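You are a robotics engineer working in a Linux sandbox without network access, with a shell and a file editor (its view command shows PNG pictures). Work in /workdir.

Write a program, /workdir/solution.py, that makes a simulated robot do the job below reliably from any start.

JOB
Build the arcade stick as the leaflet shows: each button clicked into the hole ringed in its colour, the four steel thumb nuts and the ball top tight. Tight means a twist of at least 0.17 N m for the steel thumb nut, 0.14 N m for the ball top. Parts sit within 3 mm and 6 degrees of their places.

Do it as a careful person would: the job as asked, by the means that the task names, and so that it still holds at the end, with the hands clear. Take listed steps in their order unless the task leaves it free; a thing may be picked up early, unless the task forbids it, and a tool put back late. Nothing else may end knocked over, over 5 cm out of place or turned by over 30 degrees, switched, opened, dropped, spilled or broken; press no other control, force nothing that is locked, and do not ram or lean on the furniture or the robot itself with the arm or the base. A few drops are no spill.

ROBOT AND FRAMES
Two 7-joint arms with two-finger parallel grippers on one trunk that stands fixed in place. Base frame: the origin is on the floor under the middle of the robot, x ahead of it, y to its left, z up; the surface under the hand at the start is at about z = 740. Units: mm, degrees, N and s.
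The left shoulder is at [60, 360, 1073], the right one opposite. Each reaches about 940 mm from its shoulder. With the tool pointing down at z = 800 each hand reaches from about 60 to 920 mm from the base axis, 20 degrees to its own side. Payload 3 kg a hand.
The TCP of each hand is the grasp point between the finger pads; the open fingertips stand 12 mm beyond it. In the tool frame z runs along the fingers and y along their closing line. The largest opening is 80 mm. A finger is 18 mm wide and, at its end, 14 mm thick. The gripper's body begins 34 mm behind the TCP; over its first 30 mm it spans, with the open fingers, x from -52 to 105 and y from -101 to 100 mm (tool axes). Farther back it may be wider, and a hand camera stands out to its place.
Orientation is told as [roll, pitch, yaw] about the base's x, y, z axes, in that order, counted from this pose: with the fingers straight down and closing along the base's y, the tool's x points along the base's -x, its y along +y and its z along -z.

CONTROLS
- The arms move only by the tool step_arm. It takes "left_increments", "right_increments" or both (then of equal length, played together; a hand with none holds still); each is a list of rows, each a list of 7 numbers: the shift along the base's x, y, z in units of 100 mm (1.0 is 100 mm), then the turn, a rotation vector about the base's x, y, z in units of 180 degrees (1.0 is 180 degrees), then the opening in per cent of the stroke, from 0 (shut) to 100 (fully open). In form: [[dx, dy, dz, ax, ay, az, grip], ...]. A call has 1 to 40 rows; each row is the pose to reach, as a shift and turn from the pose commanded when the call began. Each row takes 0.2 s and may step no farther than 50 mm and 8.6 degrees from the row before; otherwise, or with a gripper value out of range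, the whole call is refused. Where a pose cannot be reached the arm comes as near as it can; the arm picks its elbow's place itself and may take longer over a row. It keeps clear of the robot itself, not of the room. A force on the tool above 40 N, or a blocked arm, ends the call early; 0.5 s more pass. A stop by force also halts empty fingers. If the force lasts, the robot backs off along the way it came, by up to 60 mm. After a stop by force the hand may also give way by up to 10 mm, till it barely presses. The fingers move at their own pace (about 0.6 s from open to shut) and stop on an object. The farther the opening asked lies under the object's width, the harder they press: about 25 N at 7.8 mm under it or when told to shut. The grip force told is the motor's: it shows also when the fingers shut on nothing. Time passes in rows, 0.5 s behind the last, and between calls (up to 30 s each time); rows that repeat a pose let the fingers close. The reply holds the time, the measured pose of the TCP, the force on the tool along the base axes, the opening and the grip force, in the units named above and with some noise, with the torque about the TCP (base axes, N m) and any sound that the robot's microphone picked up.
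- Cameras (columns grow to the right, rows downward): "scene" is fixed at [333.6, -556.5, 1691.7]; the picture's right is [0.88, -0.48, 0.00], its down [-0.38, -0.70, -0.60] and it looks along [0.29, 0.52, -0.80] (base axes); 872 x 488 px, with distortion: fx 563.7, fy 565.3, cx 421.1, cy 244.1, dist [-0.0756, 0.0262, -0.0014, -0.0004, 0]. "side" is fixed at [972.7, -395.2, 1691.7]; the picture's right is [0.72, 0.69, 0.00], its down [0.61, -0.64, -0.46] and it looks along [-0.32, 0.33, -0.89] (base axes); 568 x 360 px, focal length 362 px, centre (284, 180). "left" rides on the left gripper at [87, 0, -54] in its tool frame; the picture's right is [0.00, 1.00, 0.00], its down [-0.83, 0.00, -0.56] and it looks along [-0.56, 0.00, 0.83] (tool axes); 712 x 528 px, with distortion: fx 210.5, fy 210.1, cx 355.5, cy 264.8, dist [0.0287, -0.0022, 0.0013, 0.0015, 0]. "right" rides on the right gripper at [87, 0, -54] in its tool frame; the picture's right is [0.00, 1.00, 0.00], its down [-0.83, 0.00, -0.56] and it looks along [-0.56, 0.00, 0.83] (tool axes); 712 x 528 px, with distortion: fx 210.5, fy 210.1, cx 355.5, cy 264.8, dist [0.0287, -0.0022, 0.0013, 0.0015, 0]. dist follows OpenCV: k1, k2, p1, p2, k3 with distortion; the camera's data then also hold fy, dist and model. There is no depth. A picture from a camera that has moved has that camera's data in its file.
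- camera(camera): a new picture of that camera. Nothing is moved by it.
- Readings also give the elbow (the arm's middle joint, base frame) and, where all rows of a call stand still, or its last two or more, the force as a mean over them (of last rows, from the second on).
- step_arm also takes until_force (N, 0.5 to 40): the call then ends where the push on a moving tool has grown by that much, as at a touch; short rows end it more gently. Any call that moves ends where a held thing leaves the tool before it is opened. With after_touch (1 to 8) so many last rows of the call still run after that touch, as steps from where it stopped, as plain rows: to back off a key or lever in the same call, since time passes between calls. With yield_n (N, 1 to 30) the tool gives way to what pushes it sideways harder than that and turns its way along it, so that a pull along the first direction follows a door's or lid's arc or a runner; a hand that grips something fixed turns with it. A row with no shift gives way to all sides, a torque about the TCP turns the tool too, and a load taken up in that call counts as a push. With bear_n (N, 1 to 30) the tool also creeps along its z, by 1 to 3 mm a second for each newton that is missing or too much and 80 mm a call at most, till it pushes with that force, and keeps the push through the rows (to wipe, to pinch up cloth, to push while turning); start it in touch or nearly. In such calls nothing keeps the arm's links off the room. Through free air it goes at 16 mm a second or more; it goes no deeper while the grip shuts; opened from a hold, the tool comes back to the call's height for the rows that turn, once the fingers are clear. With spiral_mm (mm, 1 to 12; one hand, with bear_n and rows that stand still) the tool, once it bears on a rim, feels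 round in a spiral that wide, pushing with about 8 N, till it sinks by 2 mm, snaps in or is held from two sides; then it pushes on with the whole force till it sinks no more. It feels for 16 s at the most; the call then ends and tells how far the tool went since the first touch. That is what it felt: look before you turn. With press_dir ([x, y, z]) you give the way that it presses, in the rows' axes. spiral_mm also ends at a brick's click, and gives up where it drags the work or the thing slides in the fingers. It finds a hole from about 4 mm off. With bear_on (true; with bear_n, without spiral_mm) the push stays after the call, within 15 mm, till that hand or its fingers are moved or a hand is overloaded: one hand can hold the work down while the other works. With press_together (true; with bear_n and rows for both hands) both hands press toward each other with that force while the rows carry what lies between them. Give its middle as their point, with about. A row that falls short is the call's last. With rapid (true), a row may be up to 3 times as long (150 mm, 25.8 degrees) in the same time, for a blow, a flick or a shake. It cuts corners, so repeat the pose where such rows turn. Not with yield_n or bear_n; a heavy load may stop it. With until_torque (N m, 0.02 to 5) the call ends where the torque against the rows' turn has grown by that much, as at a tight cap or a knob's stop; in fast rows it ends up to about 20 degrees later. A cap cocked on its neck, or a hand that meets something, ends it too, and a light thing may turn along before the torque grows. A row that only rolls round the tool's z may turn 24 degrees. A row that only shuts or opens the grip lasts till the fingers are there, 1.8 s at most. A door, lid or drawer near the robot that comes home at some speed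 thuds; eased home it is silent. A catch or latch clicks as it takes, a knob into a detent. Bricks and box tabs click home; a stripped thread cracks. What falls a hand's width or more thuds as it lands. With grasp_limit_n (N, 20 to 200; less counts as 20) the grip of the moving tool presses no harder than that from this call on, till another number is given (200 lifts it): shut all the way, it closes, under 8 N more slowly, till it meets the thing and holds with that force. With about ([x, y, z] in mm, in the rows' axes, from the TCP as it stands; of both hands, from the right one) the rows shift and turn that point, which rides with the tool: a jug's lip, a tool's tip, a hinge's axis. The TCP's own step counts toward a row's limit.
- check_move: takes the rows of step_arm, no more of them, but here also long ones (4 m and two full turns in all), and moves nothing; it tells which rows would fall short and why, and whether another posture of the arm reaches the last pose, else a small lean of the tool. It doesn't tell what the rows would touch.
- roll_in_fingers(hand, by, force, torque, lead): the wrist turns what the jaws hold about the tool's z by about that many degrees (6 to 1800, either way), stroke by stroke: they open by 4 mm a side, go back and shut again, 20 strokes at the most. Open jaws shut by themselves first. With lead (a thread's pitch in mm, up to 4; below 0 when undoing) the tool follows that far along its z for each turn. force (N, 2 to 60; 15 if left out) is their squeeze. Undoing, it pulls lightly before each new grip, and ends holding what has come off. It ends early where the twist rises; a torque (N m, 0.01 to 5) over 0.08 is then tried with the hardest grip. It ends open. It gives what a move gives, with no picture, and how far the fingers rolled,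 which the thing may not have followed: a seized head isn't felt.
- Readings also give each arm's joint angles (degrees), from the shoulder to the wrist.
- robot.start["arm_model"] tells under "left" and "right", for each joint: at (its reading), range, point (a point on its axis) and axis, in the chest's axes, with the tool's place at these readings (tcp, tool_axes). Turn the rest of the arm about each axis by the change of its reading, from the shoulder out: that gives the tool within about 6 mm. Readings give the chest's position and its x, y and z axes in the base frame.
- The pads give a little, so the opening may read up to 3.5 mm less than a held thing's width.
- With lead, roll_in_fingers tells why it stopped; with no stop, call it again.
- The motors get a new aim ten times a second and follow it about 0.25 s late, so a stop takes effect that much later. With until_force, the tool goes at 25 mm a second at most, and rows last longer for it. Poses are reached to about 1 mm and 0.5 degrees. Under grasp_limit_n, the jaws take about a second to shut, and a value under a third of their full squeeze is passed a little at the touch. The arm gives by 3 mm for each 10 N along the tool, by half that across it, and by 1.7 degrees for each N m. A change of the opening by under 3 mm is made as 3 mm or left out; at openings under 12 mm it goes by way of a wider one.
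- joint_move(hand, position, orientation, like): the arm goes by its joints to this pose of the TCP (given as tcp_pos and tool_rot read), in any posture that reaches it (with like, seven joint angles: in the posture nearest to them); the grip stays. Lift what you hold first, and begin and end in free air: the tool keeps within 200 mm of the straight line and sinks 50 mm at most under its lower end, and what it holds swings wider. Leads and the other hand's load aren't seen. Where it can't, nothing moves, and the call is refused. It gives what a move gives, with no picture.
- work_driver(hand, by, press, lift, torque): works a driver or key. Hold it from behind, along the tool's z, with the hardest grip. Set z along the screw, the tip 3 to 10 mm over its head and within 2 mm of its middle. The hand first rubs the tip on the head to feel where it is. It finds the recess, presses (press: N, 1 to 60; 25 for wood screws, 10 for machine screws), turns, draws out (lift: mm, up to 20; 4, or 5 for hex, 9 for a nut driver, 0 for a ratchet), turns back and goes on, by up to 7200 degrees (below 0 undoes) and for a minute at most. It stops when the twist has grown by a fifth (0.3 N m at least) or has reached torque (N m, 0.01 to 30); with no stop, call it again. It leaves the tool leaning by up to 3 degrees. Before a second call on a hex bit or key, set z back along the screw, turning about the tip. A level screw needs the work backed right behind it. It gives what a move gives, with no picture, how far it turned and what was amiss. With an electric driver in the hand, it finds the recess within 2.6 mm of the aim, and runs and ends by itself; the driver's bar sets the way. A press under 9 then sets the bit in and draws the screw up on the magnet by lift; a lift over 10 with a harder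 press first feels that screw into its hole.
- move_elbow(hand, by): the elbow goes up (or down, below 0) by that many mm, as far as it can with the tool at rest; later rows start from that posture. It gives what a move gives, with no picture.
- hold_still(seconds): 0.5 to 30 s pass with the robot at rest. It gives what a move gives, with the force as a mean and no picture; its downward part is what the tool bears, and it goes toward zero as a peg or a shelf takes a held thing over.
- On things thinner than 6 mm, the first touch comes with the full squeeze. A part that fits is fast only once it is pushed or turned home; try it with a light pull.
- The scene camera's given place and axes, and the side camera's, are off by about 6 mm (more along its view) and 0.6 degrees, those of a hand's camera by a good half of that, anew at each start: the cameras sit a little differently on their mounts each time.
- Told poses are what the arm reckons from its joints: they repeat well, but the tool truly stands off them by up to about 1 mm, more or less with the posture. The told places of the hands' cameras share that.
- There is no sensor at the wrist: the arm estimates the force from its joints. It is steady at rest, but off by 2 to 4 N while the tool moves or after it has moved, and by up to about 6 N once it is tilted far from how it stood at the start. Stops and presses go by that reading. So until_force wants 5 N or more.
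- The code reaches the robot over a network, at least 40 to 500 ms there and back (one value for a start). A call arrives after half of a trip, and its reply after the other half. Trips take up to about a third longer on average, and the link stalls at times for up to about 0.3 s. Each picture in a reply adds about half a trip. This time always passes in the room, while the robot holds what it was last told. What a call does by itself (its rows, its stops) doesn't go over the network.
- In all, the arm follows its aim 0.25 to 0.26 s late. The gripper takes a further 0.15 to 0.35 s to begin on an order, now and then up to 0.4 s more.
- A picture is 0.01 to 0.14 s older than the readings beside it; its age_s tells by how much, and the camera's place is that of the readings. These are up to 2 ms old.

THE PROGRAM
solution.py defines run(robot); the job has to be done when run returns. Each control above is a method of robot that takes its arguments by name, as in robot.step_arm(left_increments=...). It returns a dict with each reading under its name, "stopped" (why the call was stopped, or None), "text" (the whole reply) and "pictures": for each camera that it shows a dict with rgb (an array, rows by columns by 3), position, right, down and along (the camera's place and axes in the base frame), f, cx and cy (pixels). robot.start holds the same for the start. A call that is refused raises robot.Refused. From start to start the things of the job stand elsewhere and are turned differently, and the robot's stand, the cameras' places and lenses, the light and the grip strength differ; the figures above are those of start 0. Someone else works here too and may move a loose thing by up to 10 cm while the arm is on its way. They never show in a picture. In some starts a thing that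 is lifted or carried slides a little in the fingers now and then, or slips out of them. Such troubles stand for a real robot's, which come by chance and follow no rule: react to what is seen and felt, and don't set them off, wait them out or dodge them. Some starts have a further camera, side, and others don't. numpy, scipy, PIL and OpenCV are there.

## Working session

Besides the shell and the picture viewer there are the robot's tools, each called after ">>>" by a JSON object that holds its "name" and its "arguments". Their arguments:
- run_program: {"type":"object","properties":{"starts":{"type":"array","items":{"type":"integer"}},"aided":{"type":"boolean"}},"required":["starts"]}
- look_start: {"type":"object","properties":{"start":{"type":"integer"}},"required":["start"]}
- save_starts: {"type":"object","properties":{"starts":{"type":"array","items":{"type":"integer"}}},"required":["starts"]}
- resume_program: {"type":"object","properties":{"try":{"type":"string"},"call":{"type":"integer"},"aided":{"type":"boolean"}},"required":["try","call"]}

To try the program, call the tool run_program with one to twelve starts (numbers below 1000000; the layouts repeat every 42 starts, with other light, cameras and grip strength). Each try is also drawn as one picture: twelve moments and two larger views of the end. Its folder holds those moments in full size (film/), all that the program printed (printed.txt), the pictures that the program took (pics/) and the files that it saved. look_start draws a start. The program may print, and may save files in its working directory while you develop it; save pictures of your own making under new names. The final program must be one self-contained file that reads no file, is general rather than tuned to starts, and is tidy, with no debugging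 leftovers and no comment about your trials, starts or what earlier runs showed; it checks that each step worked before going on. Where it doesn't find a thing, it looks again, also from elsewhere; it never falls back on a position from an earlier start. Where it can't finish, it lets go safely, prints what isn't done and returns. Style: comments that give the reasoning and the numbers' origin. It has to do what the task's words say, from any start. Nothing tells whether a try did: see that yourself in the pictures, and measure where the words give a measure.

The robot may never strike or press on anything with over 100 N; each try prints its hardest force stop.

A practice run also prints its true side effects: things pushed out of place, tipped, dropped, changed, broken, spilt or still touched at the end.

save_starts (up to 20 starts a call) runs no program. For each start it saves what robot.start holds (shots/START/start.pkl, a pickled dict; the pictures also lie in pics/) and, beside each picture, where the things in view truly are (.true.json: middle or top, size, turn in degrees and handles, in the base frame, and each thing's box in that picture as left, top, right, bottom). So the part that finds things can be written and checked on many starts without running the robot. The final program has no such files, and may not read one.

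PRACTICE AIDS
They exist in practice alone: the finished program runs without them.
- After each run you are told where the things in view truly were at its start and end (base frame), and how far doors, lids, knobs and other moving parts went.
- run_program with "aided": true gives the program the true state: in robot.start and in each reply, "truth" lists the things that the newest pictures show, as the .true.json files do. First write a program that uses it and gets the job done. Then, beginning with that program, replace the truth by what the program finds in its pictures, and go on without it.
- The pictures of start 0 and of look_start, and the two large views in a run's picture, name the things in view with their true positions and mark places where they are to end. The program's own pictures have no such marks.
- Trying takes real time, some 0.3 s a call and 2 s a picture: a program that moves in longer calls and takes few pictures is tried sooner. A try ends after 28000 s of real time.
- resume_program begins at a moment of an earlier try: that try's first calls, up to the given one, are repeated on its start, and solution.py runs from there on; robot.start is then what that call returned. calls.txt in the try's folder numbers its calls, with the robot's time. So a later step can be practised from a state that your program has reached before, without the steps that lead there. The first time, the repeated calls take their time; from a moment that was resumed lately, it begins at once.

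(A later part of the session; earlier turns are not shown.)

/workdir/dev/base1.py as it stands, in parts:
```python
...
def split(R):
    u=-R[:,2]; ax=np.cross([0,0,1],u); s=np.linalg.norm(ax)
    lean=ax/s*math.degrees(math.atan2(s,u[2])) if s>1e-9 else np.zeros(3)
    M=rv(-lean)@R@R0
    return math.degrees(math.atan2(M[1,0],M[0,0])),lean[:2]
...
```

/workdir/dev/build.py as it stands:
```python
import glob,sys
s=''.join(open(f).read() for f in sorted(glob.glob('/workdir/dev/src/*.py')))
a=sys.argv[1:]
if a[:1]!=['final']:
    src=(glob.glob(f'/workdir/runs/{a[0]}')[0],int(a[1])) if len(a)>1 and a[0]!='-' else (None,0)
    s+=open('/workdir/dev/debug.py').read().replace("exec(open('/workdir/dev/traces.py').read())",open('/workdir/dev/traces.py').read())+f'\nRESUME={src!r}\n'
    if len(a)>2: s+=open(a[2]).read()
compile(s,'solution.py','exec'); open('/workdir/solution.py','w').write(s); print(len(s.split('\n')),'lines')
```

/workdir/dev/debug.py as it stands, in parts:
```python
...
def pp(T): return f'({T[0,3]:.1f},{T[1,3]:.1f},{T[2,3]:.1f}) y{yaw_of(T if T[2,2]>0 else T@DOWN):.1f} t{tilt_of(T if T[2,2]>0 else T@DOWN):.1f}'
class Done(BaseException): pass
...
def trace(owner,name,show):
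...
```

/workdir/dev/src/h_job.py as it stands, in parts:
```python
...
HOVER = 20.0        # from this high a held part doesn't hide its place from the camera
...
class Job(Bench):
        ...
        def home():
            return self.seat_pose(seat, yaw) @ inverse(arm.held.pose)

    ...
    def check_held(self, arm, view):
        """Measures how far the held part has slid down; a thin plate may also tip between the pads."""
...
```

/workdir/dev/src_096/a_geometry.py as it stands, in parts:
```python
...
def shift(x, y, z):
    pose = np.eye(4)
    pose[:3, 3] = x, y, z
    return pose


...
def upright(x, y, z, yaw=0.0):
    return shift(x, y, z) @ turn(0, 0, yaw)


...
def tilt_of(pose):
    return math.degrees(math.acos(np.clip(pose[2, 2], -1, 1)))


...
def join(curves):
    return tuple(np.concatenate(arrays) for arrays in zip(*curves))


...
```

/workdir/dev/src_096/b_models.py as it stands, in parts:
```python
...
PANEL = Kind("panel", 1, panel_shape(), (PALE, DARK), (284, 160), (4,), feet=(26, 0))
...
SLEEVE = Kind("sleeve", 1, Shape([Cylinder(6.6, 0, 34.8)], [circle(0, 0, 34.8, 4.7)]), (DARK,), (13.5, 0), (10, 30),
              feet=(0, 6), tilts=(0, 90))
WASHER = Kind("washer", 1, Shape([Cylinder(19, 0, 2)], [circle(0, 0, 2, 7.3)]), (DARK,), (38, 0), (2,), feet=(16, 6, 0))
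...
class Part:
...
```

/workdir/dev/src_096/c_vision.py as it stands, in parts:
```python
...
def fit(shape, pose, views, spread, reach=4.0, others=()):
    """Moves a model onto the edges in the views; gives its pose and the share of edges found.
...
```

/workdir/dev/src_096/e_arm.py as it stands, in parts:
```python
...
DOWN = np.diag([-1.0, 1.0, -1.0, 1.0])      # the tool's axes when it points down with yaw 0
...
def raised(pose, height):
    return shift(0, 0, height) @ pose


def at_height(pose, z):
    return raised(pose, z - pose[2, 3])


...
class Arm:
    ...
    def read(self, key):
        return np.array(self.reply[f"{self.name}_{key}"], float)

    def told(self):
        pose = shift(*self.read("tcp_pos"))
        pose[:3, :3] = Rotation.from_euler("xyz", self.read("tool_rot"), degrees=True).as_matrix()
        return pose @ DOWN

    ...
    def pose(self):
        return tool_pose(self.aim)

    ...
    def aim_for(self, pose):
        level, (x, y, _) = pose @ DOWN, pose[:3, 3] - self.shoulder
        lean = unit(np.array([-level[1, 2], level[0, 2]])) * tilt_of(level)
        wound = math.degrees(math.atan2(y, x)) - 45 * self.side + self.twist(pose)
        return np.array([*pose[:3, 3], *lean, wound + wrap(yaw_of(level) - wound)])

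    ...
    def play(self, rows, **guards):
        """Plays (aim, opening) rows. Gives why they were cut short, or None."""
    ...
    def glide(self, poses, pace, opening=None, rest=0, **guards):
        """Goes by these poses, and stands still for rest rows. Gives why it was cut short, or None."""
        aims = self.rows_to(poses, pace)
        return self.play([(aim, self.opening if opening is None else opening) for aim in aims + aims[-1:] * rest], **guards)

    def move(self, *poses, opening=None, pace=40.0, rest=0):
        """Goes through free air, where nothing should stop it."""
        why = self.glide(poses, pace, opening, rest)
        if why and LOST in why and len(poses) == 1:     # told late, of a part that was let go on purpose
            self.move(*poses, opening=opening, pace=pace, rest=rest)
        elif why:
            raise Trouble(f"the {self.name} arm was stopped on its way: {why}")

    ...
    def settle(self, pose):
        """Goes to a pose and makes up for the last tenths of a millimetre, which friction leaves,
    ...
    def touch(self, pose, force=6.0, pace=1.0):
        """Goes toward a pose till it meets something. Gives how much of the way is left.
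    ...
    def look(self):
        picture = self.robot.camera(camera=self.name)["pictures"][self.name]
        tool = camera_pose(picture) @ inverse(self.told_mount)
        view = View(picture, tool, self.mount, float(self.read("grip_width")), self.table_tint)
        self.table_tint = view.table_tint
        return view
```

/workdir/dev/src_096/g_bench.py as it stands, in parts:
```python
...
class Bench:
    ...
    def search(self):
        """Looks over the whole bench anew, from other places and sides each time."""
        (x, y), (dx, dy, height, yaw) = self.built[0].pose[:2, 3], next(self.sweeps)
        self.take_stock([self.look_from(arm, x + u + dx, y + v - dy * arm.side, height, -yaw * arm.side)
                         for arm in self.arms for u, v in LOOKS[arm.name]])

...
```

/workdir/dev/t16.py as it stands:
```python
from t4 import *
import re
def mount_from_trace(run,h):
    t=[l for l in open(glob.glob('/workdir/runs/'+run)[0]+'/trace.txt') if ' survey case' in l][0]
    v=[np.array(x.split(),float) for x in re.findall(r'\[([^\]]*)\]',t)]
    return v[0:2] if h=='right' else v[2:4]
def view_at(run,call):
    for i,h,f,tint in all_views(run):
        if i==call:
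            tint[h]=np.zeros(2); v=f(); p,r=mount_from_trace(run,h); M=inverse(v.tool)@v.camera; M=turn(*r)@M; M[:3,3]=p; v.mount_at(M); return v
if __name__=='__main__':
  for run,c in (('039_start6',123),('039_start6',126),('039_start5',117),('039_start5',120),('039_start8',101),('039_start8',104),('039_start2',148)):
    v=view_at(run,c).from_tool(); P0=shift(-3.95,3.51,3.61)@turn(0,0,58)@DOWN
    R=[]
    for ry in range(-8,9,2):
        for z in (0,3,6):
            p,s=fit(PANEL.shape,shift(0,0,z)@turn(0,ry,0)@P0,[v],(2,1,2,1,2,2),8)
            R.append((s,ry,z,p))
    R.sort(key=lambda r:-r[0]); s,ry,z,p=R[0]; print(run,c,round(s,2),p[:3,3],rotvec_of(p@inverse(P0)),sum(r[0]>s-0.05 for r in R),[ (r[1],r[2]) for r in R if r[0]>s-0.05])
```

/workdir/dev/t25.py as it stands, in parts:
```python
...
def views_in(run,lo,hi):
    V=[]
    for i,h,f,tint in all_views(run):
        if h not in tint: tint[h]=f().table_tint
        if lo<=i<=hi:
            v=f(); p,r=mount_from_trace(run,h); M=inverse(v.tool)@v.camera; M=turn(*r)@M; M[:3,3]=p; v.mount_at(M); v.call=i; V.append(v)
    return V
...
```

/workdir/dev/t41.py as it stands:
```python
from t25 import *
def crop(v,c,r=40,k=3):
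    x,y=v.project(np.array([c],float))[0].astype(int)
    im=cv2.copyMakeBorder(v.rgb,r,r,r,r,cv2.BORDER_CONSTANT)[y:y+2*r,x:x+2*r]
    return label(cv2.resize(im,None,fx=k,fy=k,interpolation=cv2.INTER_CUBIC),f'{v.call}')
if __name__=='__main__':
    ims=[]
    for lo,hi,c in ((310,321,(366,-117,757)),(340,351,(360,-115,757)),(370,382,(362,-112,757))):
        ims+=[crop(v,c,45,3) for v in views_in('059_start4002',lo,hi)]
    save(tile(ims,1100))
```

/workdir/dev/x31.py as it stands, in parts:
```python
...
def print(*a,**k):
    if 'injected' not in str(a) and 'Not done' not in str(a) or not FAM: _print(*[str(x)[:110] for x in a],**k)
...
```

View /workdir/pics/m.png

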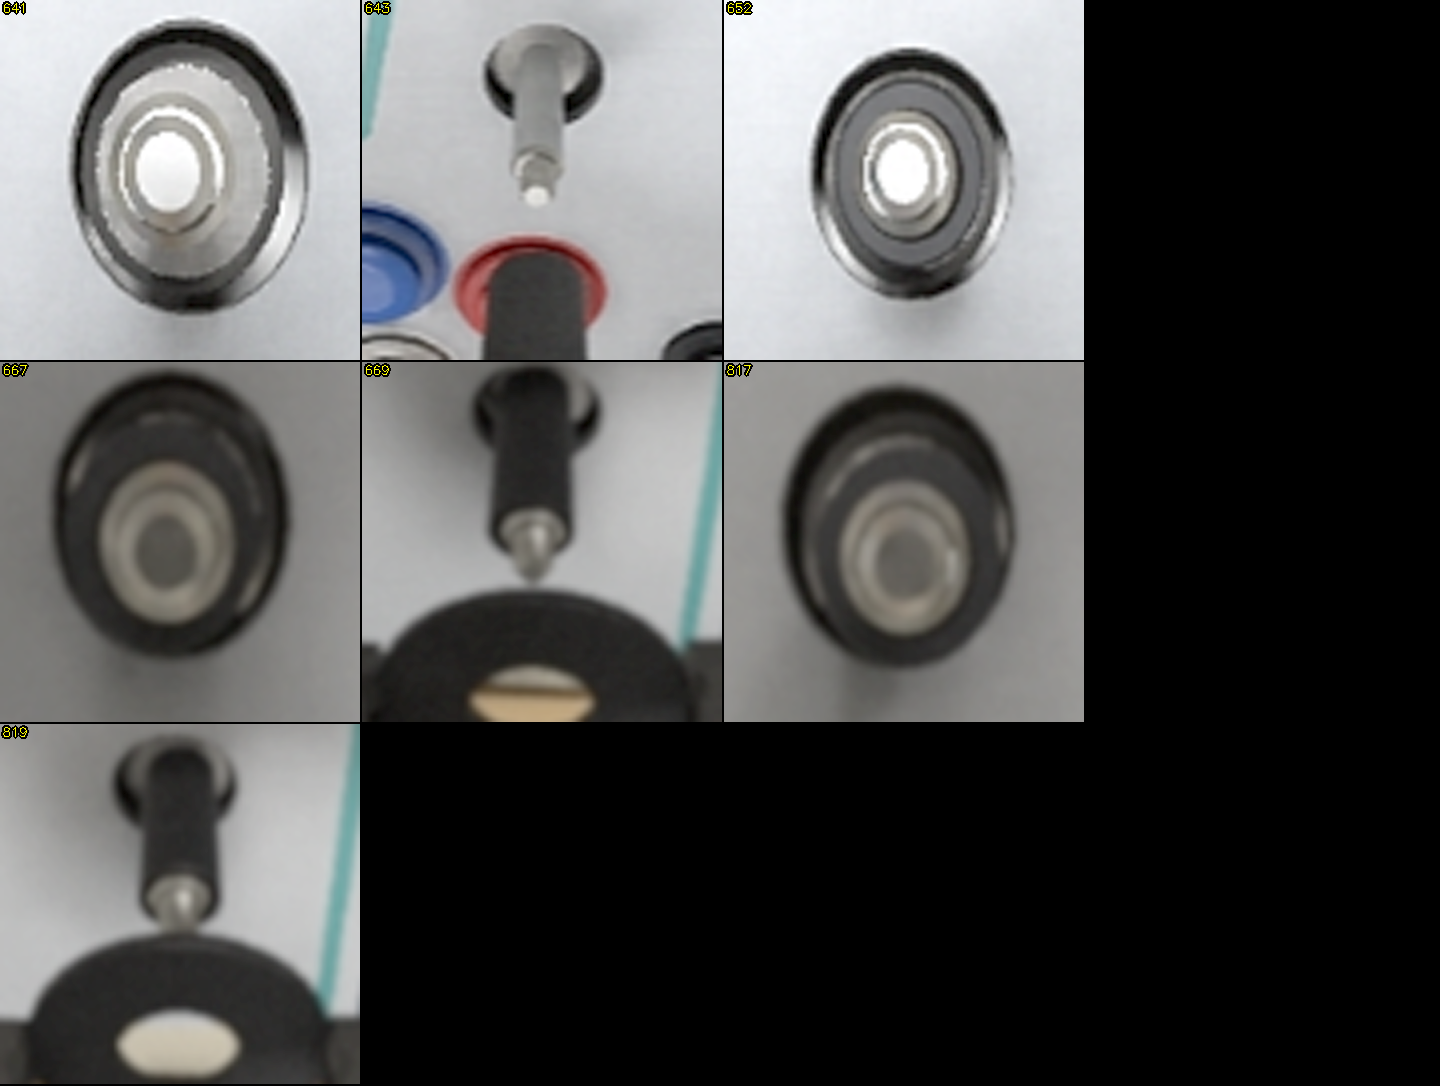

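```bash
cd /workdir/dev; cat > t95.py <<'E'
import glob,re,numpy as np
def R(a): a=np.radians(a); return np.array([[np.cos(a),-np.sin(a)],[np.sin(a),np.cos(a)]])
fl=lambda s:[float(x) for x in re.findall(r'-?\d+\.?\d*',s)]
res={'sleeve':[],'washer':[]}
for r in sorted(glob.glob('/workdir/runs/0[89]*')):
    try: L=open(r+'/trace.txt').read().split('\n')
    except: continue
    on=None
    for l in L:
        m=re.search('best_grasp (sleeve|washer|ball top) grips (.)',l)
        if m and 'none' not in l: on=m.group(1);arm=m.group(2);sh=[];T=[];held=None;case=None
        if on not in res: continue
        if ' check_held ' in l and 'TROUBLE' not in l: held=fl(l.split('check_held')[1])
        if ' locate (' in l and case is None: case=fl(l.split('locate')[1])
        if 'locate_shaft' in l: sh.append(fl(l.split('locate_shaft')[1])[:2])
        if ' touch ' in l and len(sh)==2: T.append(fl(l.split('touch left')[1]))
        if 'lower ok' in l and len(sh)==2 and T:
            t=T[-1]; M=R(t[4])@np.diag([-1,1]); c=np.array(t[1:3])+M@held[:2]
            e=[np.array(case[:2])+R(case[3])@s for s in sh+[[-76,-4]]]
            res[on].append([len(T),*np.concatenate([M.T@(c-x) for x in e]),t[5],held[2],case[2]]); 
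            if on=='washer' and len(T)>1: print(r[-12:],arm,np.round(res[on][-1],1))
            on=None
np.set_printoptions(precision=2,suppress=True,linewidth=150)
for k,v in res.items():
    v=np.array(v); print(k,len(v),'first-touch',np.mean(v[:,0]==1)); 
    for w in (v,v[v[:,0]>1]): print(' mean',w.mean(0),'\n sd  ',w.std(0))
E
python3 t95.py
```

```text
091_start144 l [ 8.000e+00 -9.000e-01 -6.000e-01 -1.200e+00 -8.000e-01 -1.400e+00
 -1.000e+00  1.200e+00  1.290e+01  7.406e+02]
091_start156 r [ 5.000e+00 -1.000e+00 -5.000e-01  2.000e-01  2.000e-01 -1.400e+00
 -6.000e-01  1.600e+00  8.900e+00  7.396e+02]
091_start159 r [ 3.000e+00 -8.000e-01 -8.000e-01 -1.200e+00 -6.000e-01 -9.000e-01
 -9.000e-01  1.500e+00  9.900e+00  7.407e+02]
091_start172 r [ 1.100e+01 -1.100e+00  3.000e-01 -1.400e+00 -2.000e-01 -5.000e-01
 -1.000e+00  5.000e-01  1.310e+01  7.407e+02]
/091_start46 l [ 2.000e+00  1.600e+00 -0.000e+00  8.000e-01 -1.000e-01  8.000e-01
 -6.000e-01  5.000e-01  1.240e+01  7.401e+02]
094_start163 r [ 2.0e+00  1.0e-01 -1.1e+00  7.0e-01 -1.0e-01  6.0e-01 -5.0e-01  1.2e+00
  8.8e+00  7.4e+02]
094_start166 r [ 4.000e+00  1.000e+00 -5.000e-01  7.000e-01 -5.000e-01  1.300e+00
  6.000e-01  1.700e+00  8.700e+00  7.401e+02]
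094_start167 r [ 9.000e+00  5.000e-01  9.000e-01 -3.000e-01  1.500e+00  7.000e-01
  6.000e-01  1.400e+00  8.900e+00  7.397e+02]
094_start168 r [ 4.000e+00  1.600e+00 -6.000e-01  1.200e+00 -7.000e-01  8.000e-01
 -6.000e-01  6.300e+00  9.400e+00  7.393e+02]
094_start169 r [ 3.0e+00 -3.0e-01  2.0e-01 -4.0e-01  1.0e-01  3.0e-01  7.0e-01  5.8e+00
  9.3e+00  7.4e+02]
094_start170 r [ 1.100e+01 -2.200e+00  5.000e-01 -2.300e+00  7.000e-01 -2.200e+00
  5.000e-01  1.200e+00  9.000e+00  7.397e+02]
094_start171 r [ 9.000e+00  7.000e-01  5.000e-01 -6.000e-01  1.300e+00  1.100e+00
  4.000e-01  6.000e-01  9.200e+00  7.398e+02]
094_start173 r [ 3.000e+00 -1.900e+00 -1.400e+00 -1.000e+00  1.000e-01 -1.800e+00
 -9.000e-01  1.100e+00  8.900e+00  7.403e+02]
096_start188 r [ 2.000e+00  3.000e-01 -7.000e-01  9.000e-01 -7.000e-01 -0.000e+00
 -1.500e+00  8.000e-01  9.000e+00  7.403e+02]
096_start190 r [ 1.500e+01 -1.600e+00  5.000e-01 -1.900e+00  1.000e+00 -1.100e+00
 -1.000e-01  1.600e+00  9.000e+00  7.404e+02]
096_start192 r [ 3.000e+00  0.000e+00  2.000e-01 -1.100e+00  2.000e-01  3.000e-01
  1.000e-01  1.400e+00  8.800e+00  7.403e+02]
096_start193 r [ 1.500e+01 -1.900e+00  1.100e+00 -2.200e+00  1.200e+00 -2.200e+00
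  2.000e+00  4.000e-01  9.200e+00  7.396e+02]
096_start194 r [ 4.000e+00 -8.000e-01 -1.100e+00  2.000e-01 -5.000e-01  1.000e-01
 -1.400e+00  2.300e+00  8.500e+00  7.403e+02]
096_start195 r [2.0e+00 1.1e+00 1.0e+00 1.1e+00 3.0e-01 1.4e+00 1.8e+00 1.1e+00 8.8e+00
 7.4e+02]
096_start198 r [ 1.100e+01 -1.400e+00 -2.000e-01 -1.900e+00 -5.000e-01 -1.300e+00
 -2.000e-01  2.700e+00  8.900e+00  7.404e+02]
096_start199 r [ 8.000e+00  3.000e-01 -4.000e-01 -4.000e-01 -4.000e-01  1.200e+00
 -9.000e-01  2.900e+00  9.600e+00  7.404e+02]
sleeve 35 first-touch 0.7714285714285715
 mean [  1.37   0.68  -0.06   0.46  -0.04   0.64  -0.11   1.61  31.82 740.14] 
 sd   [0.72 2.64 0.73 2.52 0.39 2.54 0.74 4.6  0.63 0.3 ]
 mean [  2.62  -0.15  -0.08  -0.55   0.01  -0.18  -0.09   0.33  32.09 740.1 ] 
 sd   [0.48 0.83 0.87 0.72 0.37 0.75 0.81 0.14 0.6  0.36]
washer 34 first-touch 0.38235294117647056
 mean [  4.32  -0.14  -0.08  -0.32   0.05   0.01   0.01   2.53   9.62 740.12] 
 sd   [4.22 1.39 0.67 1.23 0.61 1.29 0.91 3.52 1.15 0.37]
 mean [  6.38  -0.32  -0.14  -0.48   0.07  -0.2   -0.16   1.8    9.59 740.11] 
 sd   [4.21 1.14 0.71 1.1  0.69 1.16 0.93 1.53 1.35 0.38]
```

```bash
cd /workdir/dev; cat > x70.py <<'E'

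_lower=Job.lower
def lower(self,arm,seat,home):
    if seat.kind is not WASHER: return _lower(self,arm,seat,home)
    for off in ((0,0),(2,0),(0,2),(0,-2),(-1,0)):
        tool=home@shift(*off,0)
        arm.move(at_height(arm.pose,home[2,3]+seat.entry+4),pace=8)
        arm.settle(raised(tool,seat.entry+4))
        h=seat.halt+arm.touch(raised(tool,seat.halt),6,2)
        print('off',off,'touch at',round(h,1),pp(arm.told()))
        if h>10:
            why=arm.play([(arm.aim,arm.opening)]*2,bear_n=5,spiral_mm=4); arm.aim=arm.aim_for(arm.told())
            print('  ',why,'|',pp(arm.told()),round(arm.told()[2,3]-home[2,3],1),arm.read('contact_force'),arm.read('grip_width'),arm.reply['text'][:300].replace('\n',' '))
        arm.glide([at_height(arm.pose,home[2,3]+seat.entry+HOVER)],3,until_force=15)
        v=arm.look(); 
        self.check_held(arm,v); print('   held',arm.held.pose[:3,3],round(tilt_of(arm.held.pose@DOWN),1))
    raise Done('x')
Job.lower=lower
E
python3 build.py 096_start191 669 x70.py; sed -n 668,671p /workdir/runs/096_start191/calls.txt; cat t25.py | head -30
cat > t96.py <<'E'
from t41 import *
import glob,re
def R(a): a=np.radians(a); return np.array([[np.cos(a),-np.sin(a)],[np.sin(a),np.cos(a)]])
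fl=lambda s:[float(x) for x in re.findall(r'-?\d+\.?\d*',s)]
res=[]
for r in sorted(glob.glob('/workdir/runs/09[146]*')):
    L=open(r+'/trace.txt').read().split('\n'); on=None; first=None
    for l in L:
        if 'locate_shaft' in l and first is None: first=fl(l.split('locate_shaft')[1])[:2]
        m=re.search('best_grasp (sleeve|washer|ball top) grips (.)',l)
        if m and 'none' not in l: on=m.group(1);arm=m.group(2);sh=[];T=[];held=None;case=None;ns=[]
        if on!='washer': continue
        if ' check_held ' in l and 'TROUBLE' not in l: held=fl(l.split('check_held')[1])
        if ' locate (' in l and case is None: case=fl(l.split('locate')[1])
        if 'locate_shaft' in l: sh.append(fl(l.split('locate_shaft')[1])[:2]); ns.append(int(l.split()[0]))
        if ' touch ' in l and len(sh)==2: T.append(fl(l.split('touch left')[1]))
        if ('lower ok' in l or 'lower TROUBLE' in l) and len(sh)==2 and T:
            t=T[-1]; M=R(t[4])@np.diag([-1,1]); c=np.array(t[1:3])+M@held[:2]
            C=upright(*case[:4]); V=[views_in(r.split('/')[-1],n,n)[0] for n in ns]
            p0=C@upright(*first,43.6); W=Part(WASHER,V[1].tool@shift(*held[:3])@DOWN); P=Part(PANEL,C@shift(0,0,46))
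            e=[np.array(case[:2])+R(case[3])@s for s in (sh[1],first)]
            fs=[fit(SLEEVE.shape,p0,vs,(1.5,1.5,0,0,0,0),3,[W,P]) for vs in ([V[0]],[V[1]],V)]
            e+=[p[:2,3] for p,_ in fs]
            row=[len(T),*np.concatenate([M.T@(c-x) for x in e]),*[f for _,f in fs]]
            print(r[-3:],arm,'ok ' if 'ok' in l else 'BAD',' '.join('%5.1f'%x for x in row))
            if 'ok' in l and t[5]<10: res.append(row)
            on=None
np.set_printoptions(precision=2,suppress=True,linewidth=150)
v=np.array(res)
for w in (v,v[v[:,0]>1]): print(' mean',w.mean(0),'\n sd  ',w.std(0))
E
timeout 200 python3 t96.py
```

```text
2392 lines
668 1353.7 s step_arm
669 1353.8 s camera
670 1355.2 s step_arm
671 1356.2 s step_arm
from t16 import *
def views_in(run,lo,hi):
    V=[]
    for i,h,f,tint in all_views(run):
        if h not in tint: tint[h]=f().table_tint
        if lo<=i<=hi:
            v=f(); p,r=mount_from_trace(run,h); M=inverse(v.tool)@v.camera; M=turn(*r)@M; M[:3,3]=p; v.mount_at(M); v.call=i; V.append(v)
    return V
def shots(V,parts,known,k=3):
    return [label(draw(v,visible_outline(p.shape,p.pose,v,known)[0],k=k,pad=12,r=0.6),f'{v.call} {p.score:.2f}') for p in parts for v in best_views(V,p,known)]
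if __name__=='__main__':
  ims=[]
  for run,lo,hi,kind,c in (('049_start43',58,86,BOARD,(595,100.4)),('049_start46',83,110,BOARD,(595,100)),('049_start51',58,86,BOARD,(595,100.3)),('049_start45',627,634,BUTTONS[BLUE],(590,47))):
    V=views_in(run,lo,hi); known=[Part(CASE,upright(*c,740,-90))]
    if kind is not BOARD: known.append(Part(PANEL,upright(*c,786,-90)))
    t0=time.time(); P=find_parts(V,[kind],known,True); print(run,len(V),f'{time.time()-t0:.1f}s',[(p.middle,pp(p.pose),round(p.score,2)) for p in P])
    ims+=shots(V,P,known)
  save(tile(ims))
143 r ok    1.0   0.4  -0.4  -0.2   0.1  -0.2   0.1   0.9  -0.4   0.9  -0.4   0.0   0.8   0.8
144 l ok    8.0  -1.2  -0.8  -1.8  -0.5  -1.8  -0.5  -1.1  -0.4  -1.1  -0.4   0.0   0.7   0.7
154 r ok    1.0  -0.5   0.4  -0.7   2.1  -0.7   2.1   0.0   1.6   0.0   1.6   0.0   0.7   0.7
156 r ok    5.0   0.2   0.2  -1.4  -0.5  -1.4  -0.5   0.6   0.4   0.6   0.4   0.0   0.8   0.8
157 r ok    1.0  -0.2  -0.8   0.4  -0.3   0.4  -0.3   0.2  -0.3   0.2  -0.3   0.0   0.8   0.8
158 r ok    1.0  -0.8   0.3  -0.3   0.6  -0.3   0.6  -0.4   0.3  -0.4   0.3   0.0   0.8   0.8
159 r ok    3.0  -1.2  -0.6  -1.2  -0.5  -1.2  -0.5  -0.6  -0.6  -0.6  -0.6   0.0   0.9   0.9
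160 r ok    1.0   1.2   0.0   2.3   0.5   2.3   0.5   3.1   0.0   3.1   0.0   0.0   0.8   0.8
172 r BAD  23.0   1.5   1.0   1.7   0.7   2.3   0.4   2.3   1.0   2.3   0.6   0.6   0.7   0.5
172 r ok   11.0  -1.4  -0.2  -0.9  -0.2  -0.9  -0.2   0.5  -0.1   0.5  -0.1   0.0   0.8   0.8
214 r ok    1.0  -4.2   1.1  -3.5   1.2  -3.5   1.2  -3.6   1.5  -3.6   1.5   0.0   0.5   0.5
t46 l ok    2.0   0.8  -0.1   1.3  -0.4   1.3  -0.4   1.0  -0.2   1.0  -0.2   0.0   0.8   0.8
t55 r ok    1.0  -0.4  -0.2  -0.6   0.3  -0.6   0.3  -0.0  -0.4  -0.0  -0.4   0.0   0.8   0.8
161 r ok    1.0   0.8  -0.2   1.5  -0.7   1.5  -0.7   1.9  -0.0   1.9  -0.0   0.0   0.8   0.8
162 r ok    1.0  -0.1   0.0   0.7   0.0   0.7   0.0   0.2  -0.1   0.2  -0.1   0.0   0.8   0.8
163 r ok    2.0   0.7  -0.1   0.9  -0.2   0.9  -0.2   0.2  -1.2   0.2  -1.2   0.0   0.8   0.8
164 l ok    1.0   0.9   0.1   1.3  -0.6   1.3  -0.6  -0.0  -1.6  -0.0  -1.6   0.0   0.7   0.7
165 r ok    1.0   1.5   0.3   2.0   0.4   2.0   0.4   2.3   0.3   2.3   0.3   0.0   0.8   0.8
166 r ok    4.0   0.7  -0.5   1.8   0.5   1.8   0.5   1.0  -0.6   1.0  -0.6   0.0   0.7   0.7
167 r ok    9.0  -0.3   1.5   1.1   0.3   1.1   0.3   1.3   0.3   1.3   0.3   0.0   0.6   0.6
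168 r ok    4.0   1.2  -0.7   1.2  -0.9   1.2  -0.9   1.9  -0.6   1.9  -0.6   0.0   0.8   0.8
169 r ok    3.0  -0.4   0.1   0.3   1.2   0.3   1.2   0.5   0.3   0.5   0.3   0.0   0.8   0.8
170 r ok   11.0  -2.3   0.7  -2.0   0.4  -2.2   0.7  -1.5   0.6  -1.5   0.6   0.7   0.8   0.8
171 r ok    9.0  -0.6   1.3   1.1   0.5   1.1   0.5   1.4   1.4   1.4   1.4   0.0   0.7   0.7
173 r ok    3.0  -1.0   0.1  -1.2  -1.4  -1.2  -1.4  -1.8  -0.9  -1.8  -0.9   0.0   0.7   0.7
188 r ok    2.0   0.9  -0.7  -0.0  -0.8  -0.0  -0.8   0.1  -0.9   0.1  -0.9   0.0   0.8   0.8
190 r ok   15.0  -1.9   1.0  -1.0  -0.6  -1.0  -0.6  -0.8  -0.4  -0.8  -0.4   0.0   0.7   0.7
191 r BAD  23.0  -1.5   1.7   0.7   1.2   0.7   1.2   0.6   1.9   0.6   1.9   0.0   0.7   0.7
191 r BAD  23.0  -1.3   0.9   1.6   0.4   1.6   0.4   2.5  -0.2   2.5  -0.2   0.0   0.8   0.8
192 r ok    3.0  -1.1   0.2   0.0  -0.0   0.0  -0.0   0.5  -0.1   0.5  -0.1   0.0   0.7   0.7
193 r ok   15.0  -2.2   1.2  -2.3   2.1  -2.3   2.1  -1.5   1.0  -1.5   1.0   0.0   0.8   0.8
194 r ok    4.0   0.2  -0.5   0.3  -1.0   0.3  -1.0   0.7  -0.3   0.7  -0.3   0.0   0.8   0.8
195 r ok    2.0   1.1   0.3   1.7   2.0   1.7   2.0   1.2   2.1   1.2   2.1   0.0   0.8   0.8
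196 l ok    1.0   0.9  -0.5   0.6  -0.7   0.6  -0.7   0.9  -0.8   0.9  -0.8   0.0   0.7   0.7
197 r ok    1.0  -0.4   0.1  -0.2  -0.0  -0.2  -0.0  -0.0   0.1  -0.0   0.1   0.0   0.8   0.8
198 r ok   11.0  -1.9  -0.5  -1.7  -0.2  -1.7  -0.2  -1.6  -0.3  -1.6  -0.3   0.0   0.9   0.9
199 r ok    8.0  -0.4  -0.4   1.0  -1.5   1.0  -1.5   1.4  -0.2   1.4  -0.2   0.0   0.8   0.8
 mean [ 4.42 -0.21  0.02  0.12 -0.01  0.12  0.    0.38 -0.06  0.38 -0.06  0.02  0.77  0.77] 
 sd   [4.24 1.04 0.59 1.23 0.88 1.24 0.88 1.14 0.75 1.14 0.75 0.12 0.06 0.06]
 mean [ 6.38 -0.48  0.07 -0.13 -0.09 -0.14 -0.08  0.16 -0.04  0.16 -0.04  0.03  0.77  0.77] 
 sd   [4.21 1.1  0.69 1.3  0.93 1.31 0.94 1.13 0.77 1.13 0.77 0.15 0.06 0.06]
```

>>> {"name": "resume_program", "arguments": {"try": "096_start191", "call": 669}}

```text
start 191: the program ran to its end; ended at 1496 s after 39 calls; force stops 0; side effects: as washer is still touched; picture: runs/097_start191/film.png
truly, at the start (base frame, mm): lever unit middle [735.0, 173.0, 780.0], turned -87.0 degrees; encoder board middle [740.0, 47.0, 761.0], turned -92.0 degrees; shaft sleeve middle [729.0, 240.0, 757.0], turned 139.0 degrees; dust washer middle [736.0, -64.0, 757.0], turned -92.0 degrees; control panel middle [542.0, 293.0, 768.0], turned -4.0 degrees; steel thumb nut middle [573.0, -305.0, 746.0], turned 152.0 degrees; steel thumb nut middle [753.0, -146.0, 746.0], turned 177.0 degrees; steel thumb nut middle [407.0, 28.0, 746.0], turned -40.0 degrees; steel thumb nut middle [641.0, -137.0, 746.0], turned 155.0 degrees; red arcade button middle [478.0, -114.0, 755.0], turned 168.0 degrees; yellow arcade button middle [622.0, -190.0, 755.0], turned 0.0 degrees; blue arcade button middle [545.0, -181.0, 755.0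], turned -166.0 degrees; white arcade button middle [693.0, -357.0, 755.0], turned 32.0 degrees; blue arcade button middle [510.0, -314.0, 755.0], turned 161.0 degrees; white arcade button middle [755.0, -200.0, 755.0], turned 6.0 degrees; red arcade button middle [471.0, -243.0, 755.0], turned 82.0 degrees
truly, at the end (base frame, mm): lever unit middle [592.0, 126.0, 786.0], turned -91.0 degrees; encoder board middle [589.0, 5.0, 760.0], turned -91.0 degrees; shaft sleeve middle [591.0, 126.0, 801.0], turned 52.0 degrees; dust washer middle [590.0, 126.0, 848.0], turned -33.0 degrees; control panel middle [595.0, 49.0, 788.0], turned -91.0 degrees; steel thumb nut middle [526.0, -61.0, 796.0], turned -68.0 degrees; steel thumb nut middle [660.0, -64.0, 796.0], turned -126.0 degrees; steel thumb nut middle [530.0, 163.0, 796.0], turned 36.0 degrees; steel thumb nut middle [664.0, 160.0, 796.0], turned -79.0 degrees; red arcade button middle [576.0, -9.0, 784.0], turned 17.0 degrees; yellow arcade button middle [615.0, 29.0, 784.0], turned 44.0 degrees; blue arcade button middle [566.0, 67.0, 784.0], turned 147.0 degrees; white arcade button middle [577.0, 29.0, 784.0], turned 136.0 degrees; blue arcade button middle [614.0, -9.0, 784.0], turned -154.0 degrees; white arcade button middle [608.0, -47.0, 784.0], turned 46.0 degrees; red arcade button middle [604.0, 67.0, 784.0], turned 80.0 degrees
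79.6] left_tool_rot: [-0.2, 0.1, 0.2] left_contact_force: [-1.2, -1.1, -3.1] left_mean force: [-1.6, -0.91, -2.9] left_moment: [-0.11, -0.06, 0.02] left_grip_width: 79.8 left_finger_force: 0.0 left_joint angles: [-29.8, -39.4, -6.1, 153.5, -4.2, 66.0, -3
   held [-0.19  0.01  9.4 ] 2.0
off (2, 0) touch at 27.9 (592.9,122.1,827.5) y89.3 t2.0
   stopped in row 2 (right hand): it sank and bears again, or is held from two sides; the commanded pose is now the measured one | (592.6,126.6,803.5) y89.3 t1.2 3.9 [ 0.3 -1.6 -0.3] 36.9 time_s: 1427.7 left_tcp_pos: [329.5, 559.6, 1079.6] left_tool_rot: [-0.2, 0.1, 0.2] left_contact_force: [-1.4, -1.4, -3.5] left_mean force: [-1.44, -1.23, -3.47] left_moment: [-0.11, -0.02, 0.22] left_grip_width: 79.8 left_finger_force: 0.0 left_joint angles: [-29.8, -39.4, -6.1, 153.5, -4.2, 66.0, 
   held [-0.16  0.02  9.3 ] 3.4
off (0, 2) touch at 27.8 (591.7,123.9,827.4) y89.2 t1.8
   stopped in row 2 (right hand): it sank and bears again, or is held from two sides; the commanded pose is now the measured one | (590.6,124.7,803.5) y89.2 t1.4 3.9 [-1.7 -1.4 -0.1] 36.9 time_s: 1445.4 left_tcp_pos: [329.5, 559.5, 1079.6] left_tool_rot: [-0.2, 0.1, 0.2] left_contact_force: [-1.9, -1.4, -3.6] left_mean force: [-1.99, -1.4, -3.34] left_moment: [-0.1, -0.19, 0.09] left_grip_width: 79.8 left_finger_force: 0.1 left_joint angles: [-29.8, -39.4, -6.1, 153.5, -4.2, 66.0, -3
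   held [-0.15  0.01  9.28] 3.7
off (0, -2) touch at 29.6 (595.8,123.3,829.3) y89.3 t2.2
   None | (591.3,119.0,828.1) y89.3 t2.5 28.5 [1.5 1.5 4.7] 36.9 time_s: 1472.8 left_tcp_pos: [329.4, 559.6, 1079.6] left_tool_rot: [-0.2, 0.1, 0.2] left_contact_force: [-2.2, -1.2, -3.7] left_mean force: [-1.99, -1.08, -3.5] left_moment: [-0.18, -0.4, 0.04] left_grip_width: 79.8 left_finger_force: 0.1 left_joint angles: [-29.8, -39.4, -6.1, 153.5, -4.2, 66.0, -3
   held [-0.09  0.1  10.11] 3.6
off (-1, 0) touch at 29.0 (593.3,124.6,828.7) y89.3 t1.7
   stopped in row 2 (right hand): it sank and bears again, or is held from two sides; the commanded pose is now the measured one | (590.5,126.3,803.5) y89.2 t0.9 3.9 [-1.7 -1.  -0.7] 36.9 time_s: 1491.1 left_tcp_pos: [329.5, 559.5, 1079.7] left_tool_rot: [-0.2, 0.1, 0.2] left_contact_force: [-1.8, -1.2, -4.1] left_mean force: [-1.99, -1.2, -4.13] left_moment: [-0.12, -0.32, 0.13] left_grip_width: 79.8 left_finger_force: 0.0 left_joint angles: [-29.8, -39.4, -6.2, 153.5, -4.2, 66.0, -
   held [-0.18  0.1   8.12] 3.8
calls 709 real 183 cpu 45
```

```bash
cd /workdir/dev; grep -n "def lower" -A95 src/h_job.py; grep -n "FEELING" src/*.py; grep -n "def locate_shaft" -A60 src/*.py
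```

```text
114:    def lower(self, arm, seat, home):
115-        """Lets the held part down to where it halts, and feels round where it lands on an edge."""
116-        height, enough = seat.entry + 2, seat.halt + min(5, (seat.entry - seat.halt) / 2)
117-        end = seat.halt - (0 if seat.kind is WASHER else 4)
118-        for x, y in FEELING:
119-            tool = home @ shift(x, y, 0)
120-            arm.move(at_height(arm.pose, home[2, 3] + height + 2), pace=8)
121-            arm.settle(raised(tool, height + 2))
122-            height = end + arm.touch(raised(tool, end), seat.push, 1 if height - end < 16 else 2)
123-            if height < enough:
124-                return
125-        raise Trouble(f"the {seat.kind.name} does not go in")
126-
127-    def click(self, arm, home):
128-        """Pushes a button home. Its catches take at about 10 N, so the touch before may have done it."""
129-        for force in (18, 28):
130-            arm.glide([at_height(arm.pose, home[2, 3] - 12)], 1.5, until_force=force)
131-            if "snap" in arm.heard:
132-                return
133-        raise Trouble("no click was heard")
134-
135-    def start_thread(self, arm, seat, home, far):
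136-        """Sets the held part on its thread under a light push, which is 2.5 mm of the arm's give, and rubs
137-        it to and fro. The chamfers draw it in from 1.5 mm off; friction eats about as much of a rub."""
138-        pushed = raised(home, seat.halt - 2.5)
139-        rubs = [pushed @ shift(*carry(turn(0, 0, angle), [0, far, 0])) for angle in (0, 180, 300, 120, 240, 60)]
140-        if arm.glide([pushed, *rubs, pushed], 1, rest=2):       # the jolt as it takes may stop the arm
141-            arm.glide([at_height(arm.pose, pushed[2, 3])], 1)
142-
143-    def screw(self, arm, seat, home):
144-        """Turns the part about its own axis, stroke by stroke, till the fingers slip on it."""
145-        hold, wide = inverse(arm.held.pose), arm.held_width + 10
146-        strokes = math.ceil((seat.halt / PITCH + 0.5) * 360 / STROKE)
147-
148-        def swing(end, stroke, opening, pause=None):
149-            """Rolls to an angle of the stroke, and follows the thread but for its last millimetre, which keeps
150-            the fingertips off the panel. First it may stand for 3 rows with another opening."""
151-            begin, depth = (first - arm.aim)[[5, 2]]
152-            way = np.linspace((begin, depth), (end, min(stroke * STROKE / 360 * PITCH, seat.halt - 1)),
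153-                              math.ceil(abs(end - begin) / 23.01) + 1)
154-            aims = [arm.aim_for(raised(start @ turn(0, 0, -angle), -down) @ hold) for angle, down in way]
155-            arm.play(([(aims[0], pause)] * 3 if pause else [(aims[0], opening)]) + [(aim, opening) for aim in aims[1:]])
156-
157-        def take_anew(stroke):
158-            swing(0, stroke, wide, wide)
159-            if abs(arm.grip(0, grasp_limit_n=seat.squeeze) - arm.held_width) > 2.5:
160-                raise Trouble(f"the {seat.kind.name} has come off its thread")
161-
162-        arm.move(raised(home, seat.entry + 4), pace=8)
163-        arm.settle(raised(home, seat.entry + 1.5))
164-        for far in RUBS:
165-            self.start_thread(arm, seat, home, far)
166-            start, first = arm.told() @ arm.held.pose, arm.aim_for(arm.told())
167-            swing(STROKE, 1, 0)
168-            # Only its thread draws it down. But the told height may be off by as much with the
169-            # wrist's angle, so after the widest rub it is left to the next grip to tell.
170-            if first[2] - arm.told()[2, 3] > 0.15 or far == RUBS[-1]:
171-                break
172-            swing(0, 0, 0)
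173-        arm.held = None
174-        take_anew(1)
175-        for stroke in range(2, strokes + 1):
176-            swing(STROKE, stroke, 0)
177-            take_anew(stroke)
178-        for _ in range(3):
179-            # Fingers that shut while they turn bite harder than sliding ones: a weak grip needs that.
180-            if seat.kind is NUT and arm.read("finger_force") < 33:
181-                for blow in range(9):
182-                    swing((blow % 3 + 1) * STROKE / 3, strokes, 0, wide - 4)
183-                    if blow % 3 == 2:
184-                        take_anew(strokes)
185-            if arm.feels_twist(seat.twist, min(seat.squeeze, 45)):
186-                return
187-            take_anew(strokes)
188-            swing(STROKE, strokes, 0)
189-            take_anew(strokes)
190-        self.doubts.append(f"a {seat.kind.name} is screwed down, but its twist could not be felt")
191-        arm.grip(wide)
192-
193-    def shows_seated(self, view, part):
194-        """Whether a part's edges are seen within 3 mm and 6 degrees of its place."""
195-        screens = [other for other in self.built if other is not part]
196-        pose, found = fit(part.shape, part.pose, [view], (2, 2, 0.3, 0, 0, 3 if part.kind.size[1] else 0), 5, screens)
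197-        return found > 0.3 and gap(pose, part.pose) < 3 and abs(yaw_of(inverse(part.pose) @ pose)) < 6
198-
199-    def check_seated(self, arm):
200-        """Looks at the part that was just set in. If it isn't seen there, it may have fallen off."""
201-        part, tool = self.built[-1], arm.pose
202-        for height in (10, 35):
203-            view = self.peer(arm, tool, PEER_Z + height)
204-            self.locate(view, arm)
205-            if self.shows_seated(view, part):
206-                return
207-        self.built.remove(part)
208-        self.seek(*part.pose[:2, 3])
209-        if part.kind not in self.missing():
src/h_job.py:14:FEELING = sorted(((0.9 * i, 0.8 * k) for i in range(3, -4, -1) for k in range(-2, 3)),
src/h_job.py:118:        for x, y in FEELING:
src/h_job.py:59:    def locate_shaft(self, view, arm):
src/h_job.py-60-        """The lever has some play in the case, so its shaft is sighted by itself."""
src/h_job.py-61-        lever = self.known(LEVER)
src/h_job.py-62-        screens = [part for part in self.built if part.kind not in (CASE, LEVER)]
src/h_job.py-63-        screens.append(Part(arm.held.kind, view.tool @ arm.held.pose))
src/h_job.py-64-        lever.pose, _ = fit(lever.shape, lever.pose, [view], (1.5, 1.5, 0, 0, 0, 0), 3, screens)
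src/h_job.py-65-
src/h_job.py-66-    def mount(self, seat):
src/h_job.py-67-        """Fetches a part, sets it in at its seat and checks that it is there."""
src/h_job.py-68-        fall = seat.halt if seat.kind is WASHER else 0
src/h_job.py-69-        grasp = self.fetch(seat.kind, [raised(self.seat_pose(seat, yaw), fall) for yaw in seat.yaws])
src/h_job.py-70-        arm, yaw = grasp.arm, yaw_of(inverse(self.built[0].pose) @ grasp.target)
src/h_job.py-71-        if seat.kind is PANEL and not self.known(PANEL_REST):
src/h_job.py-72-            self.fixtures.append(Part(PANEL_REST, grasp.part.pose))
src/h_job.py-73-        if seat.twist:      # begin with the wrist wound back as far as it goes
src/h_job.py-74-            yaw += YAW_PLAY - 2 - arm.twist(grasp.target @ grasp.hold)
src/h_job.py-75-
src/h_job.py-76-        def home():
src/h_job.py-77-            return self.seat_pose(seat, yaw) @ inverse(arm.held.pose)
src/h_job.py-78-
src/h_job.py-79-        on_shaft = seat.kind in (SLEEVE, WASHER, BALL)
src/h_job.py-80-        if seat.kind is not PANEL:      # the panel hides the case, which was located just before
src/h_job.py-81-            view = self.peer(arm, home(), PEER_Z - 15)
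src/h_job.py-82-            self.check_held(arm, view)
src/h_job.py-83-            self.locate(view, arm)
src/h_job.py-84-            if on_shaft:
src/h_job.py-85-                self.locate_shaft(view, arm)
src/h_job.py-86-        self.travel(arm, raised(home(), seat.entry + HOVER))
src/h_job.py-87-        view = arm.look()
src/h_job.py-88-        self.check_held(arm, view)
src/h_job.py-89-        if on_shaft:
src/h_job.py-90-            self.locate_shaft(view, arm)
src/h_job.py-91-        arm.heard, clicks = "", seat.kind.name.endswith("button")
src/h_job.py-92-        if seat.twist:
src/h_job.py-93-            self.screw(arm, seat, home())
src/h_job.py-94-        else:
src/h_job.py-95-            self.lower(arm, seat, home())
src/h_job.py-96-            if clicks:
src/h_job.py-97-                self.click(arm, home())
src/h_job.py-98-            self.let_go(arm, grasp.opening)
src/h_job.py-99-        self.built.append(Part(seat.kind, self.seat_pose(seat, yaw)))
src/h_job.py-100-        if not clicks:      # a click is the better proof: a flange hardly stands out from a ring of its own colour
src/h_job.py-101-            self.check_seated(arm)
src/h_job.py-102-
src/h_job.py-103-    def check_held(self, arm, view):
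src/h_job.py-104-        """Measures how far the held part has slid down; a thin plate may also tip between the pads."""
src/h_job.py-105-        held, flat = arm.held, arm.held.kind in (PANEL, BOARD, WASHER)
src/h_job.py-106-        spread, reach = ((0.3, 0.2, 2, 2, 2, 0.5), 6) if flat else ((0.05, 0.05, 1, 0, 0, 0), 2.5)
src/h_job.py-107-        tries = [fit(held.shape, shift(*-slid * view.tool[2, :3]) @ held.pose, [view.from_tool()], spread, reach)
src/h_job.py-108-                 for slid in np.arange(0, 9, 1.5)]
src/h_job.py-109-        pose, score = max(tries, key=lambda pair: pair[1] - 0.03 * np.linalg.norm((pair[0] - held.pose)[:3, 3]))
src/h_job.py-110-        if score < (0.35 if flat else 0.2):     # a small glossy part mirrors what is round it
src/h_job.py-111-            raise Trouble(f"the {held.kind.name} has shifted in the fingers")
src/h_job.py-112-        held.pose = pose
src/h_job.py-113-
src/h_job.py-114-    def lower(self, arm, seat, home):
src/h_job.py-115-        """Lets the held part down to where it halts, and feels round where it lands on an edge."""
src/h_job.py-116-        height, enough = seat.entry + 2, seat.halt + min(5, (seat.entry - seat.halt) / 2)
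src/h_job.py-117-        end = seat.halt - (0 if seat.kind is WASHER else 4)
src/h_job.py-118-        for x, y in FEELING:
src/h_job.py-119-            tool = home @ shift(x, y, 0)
```

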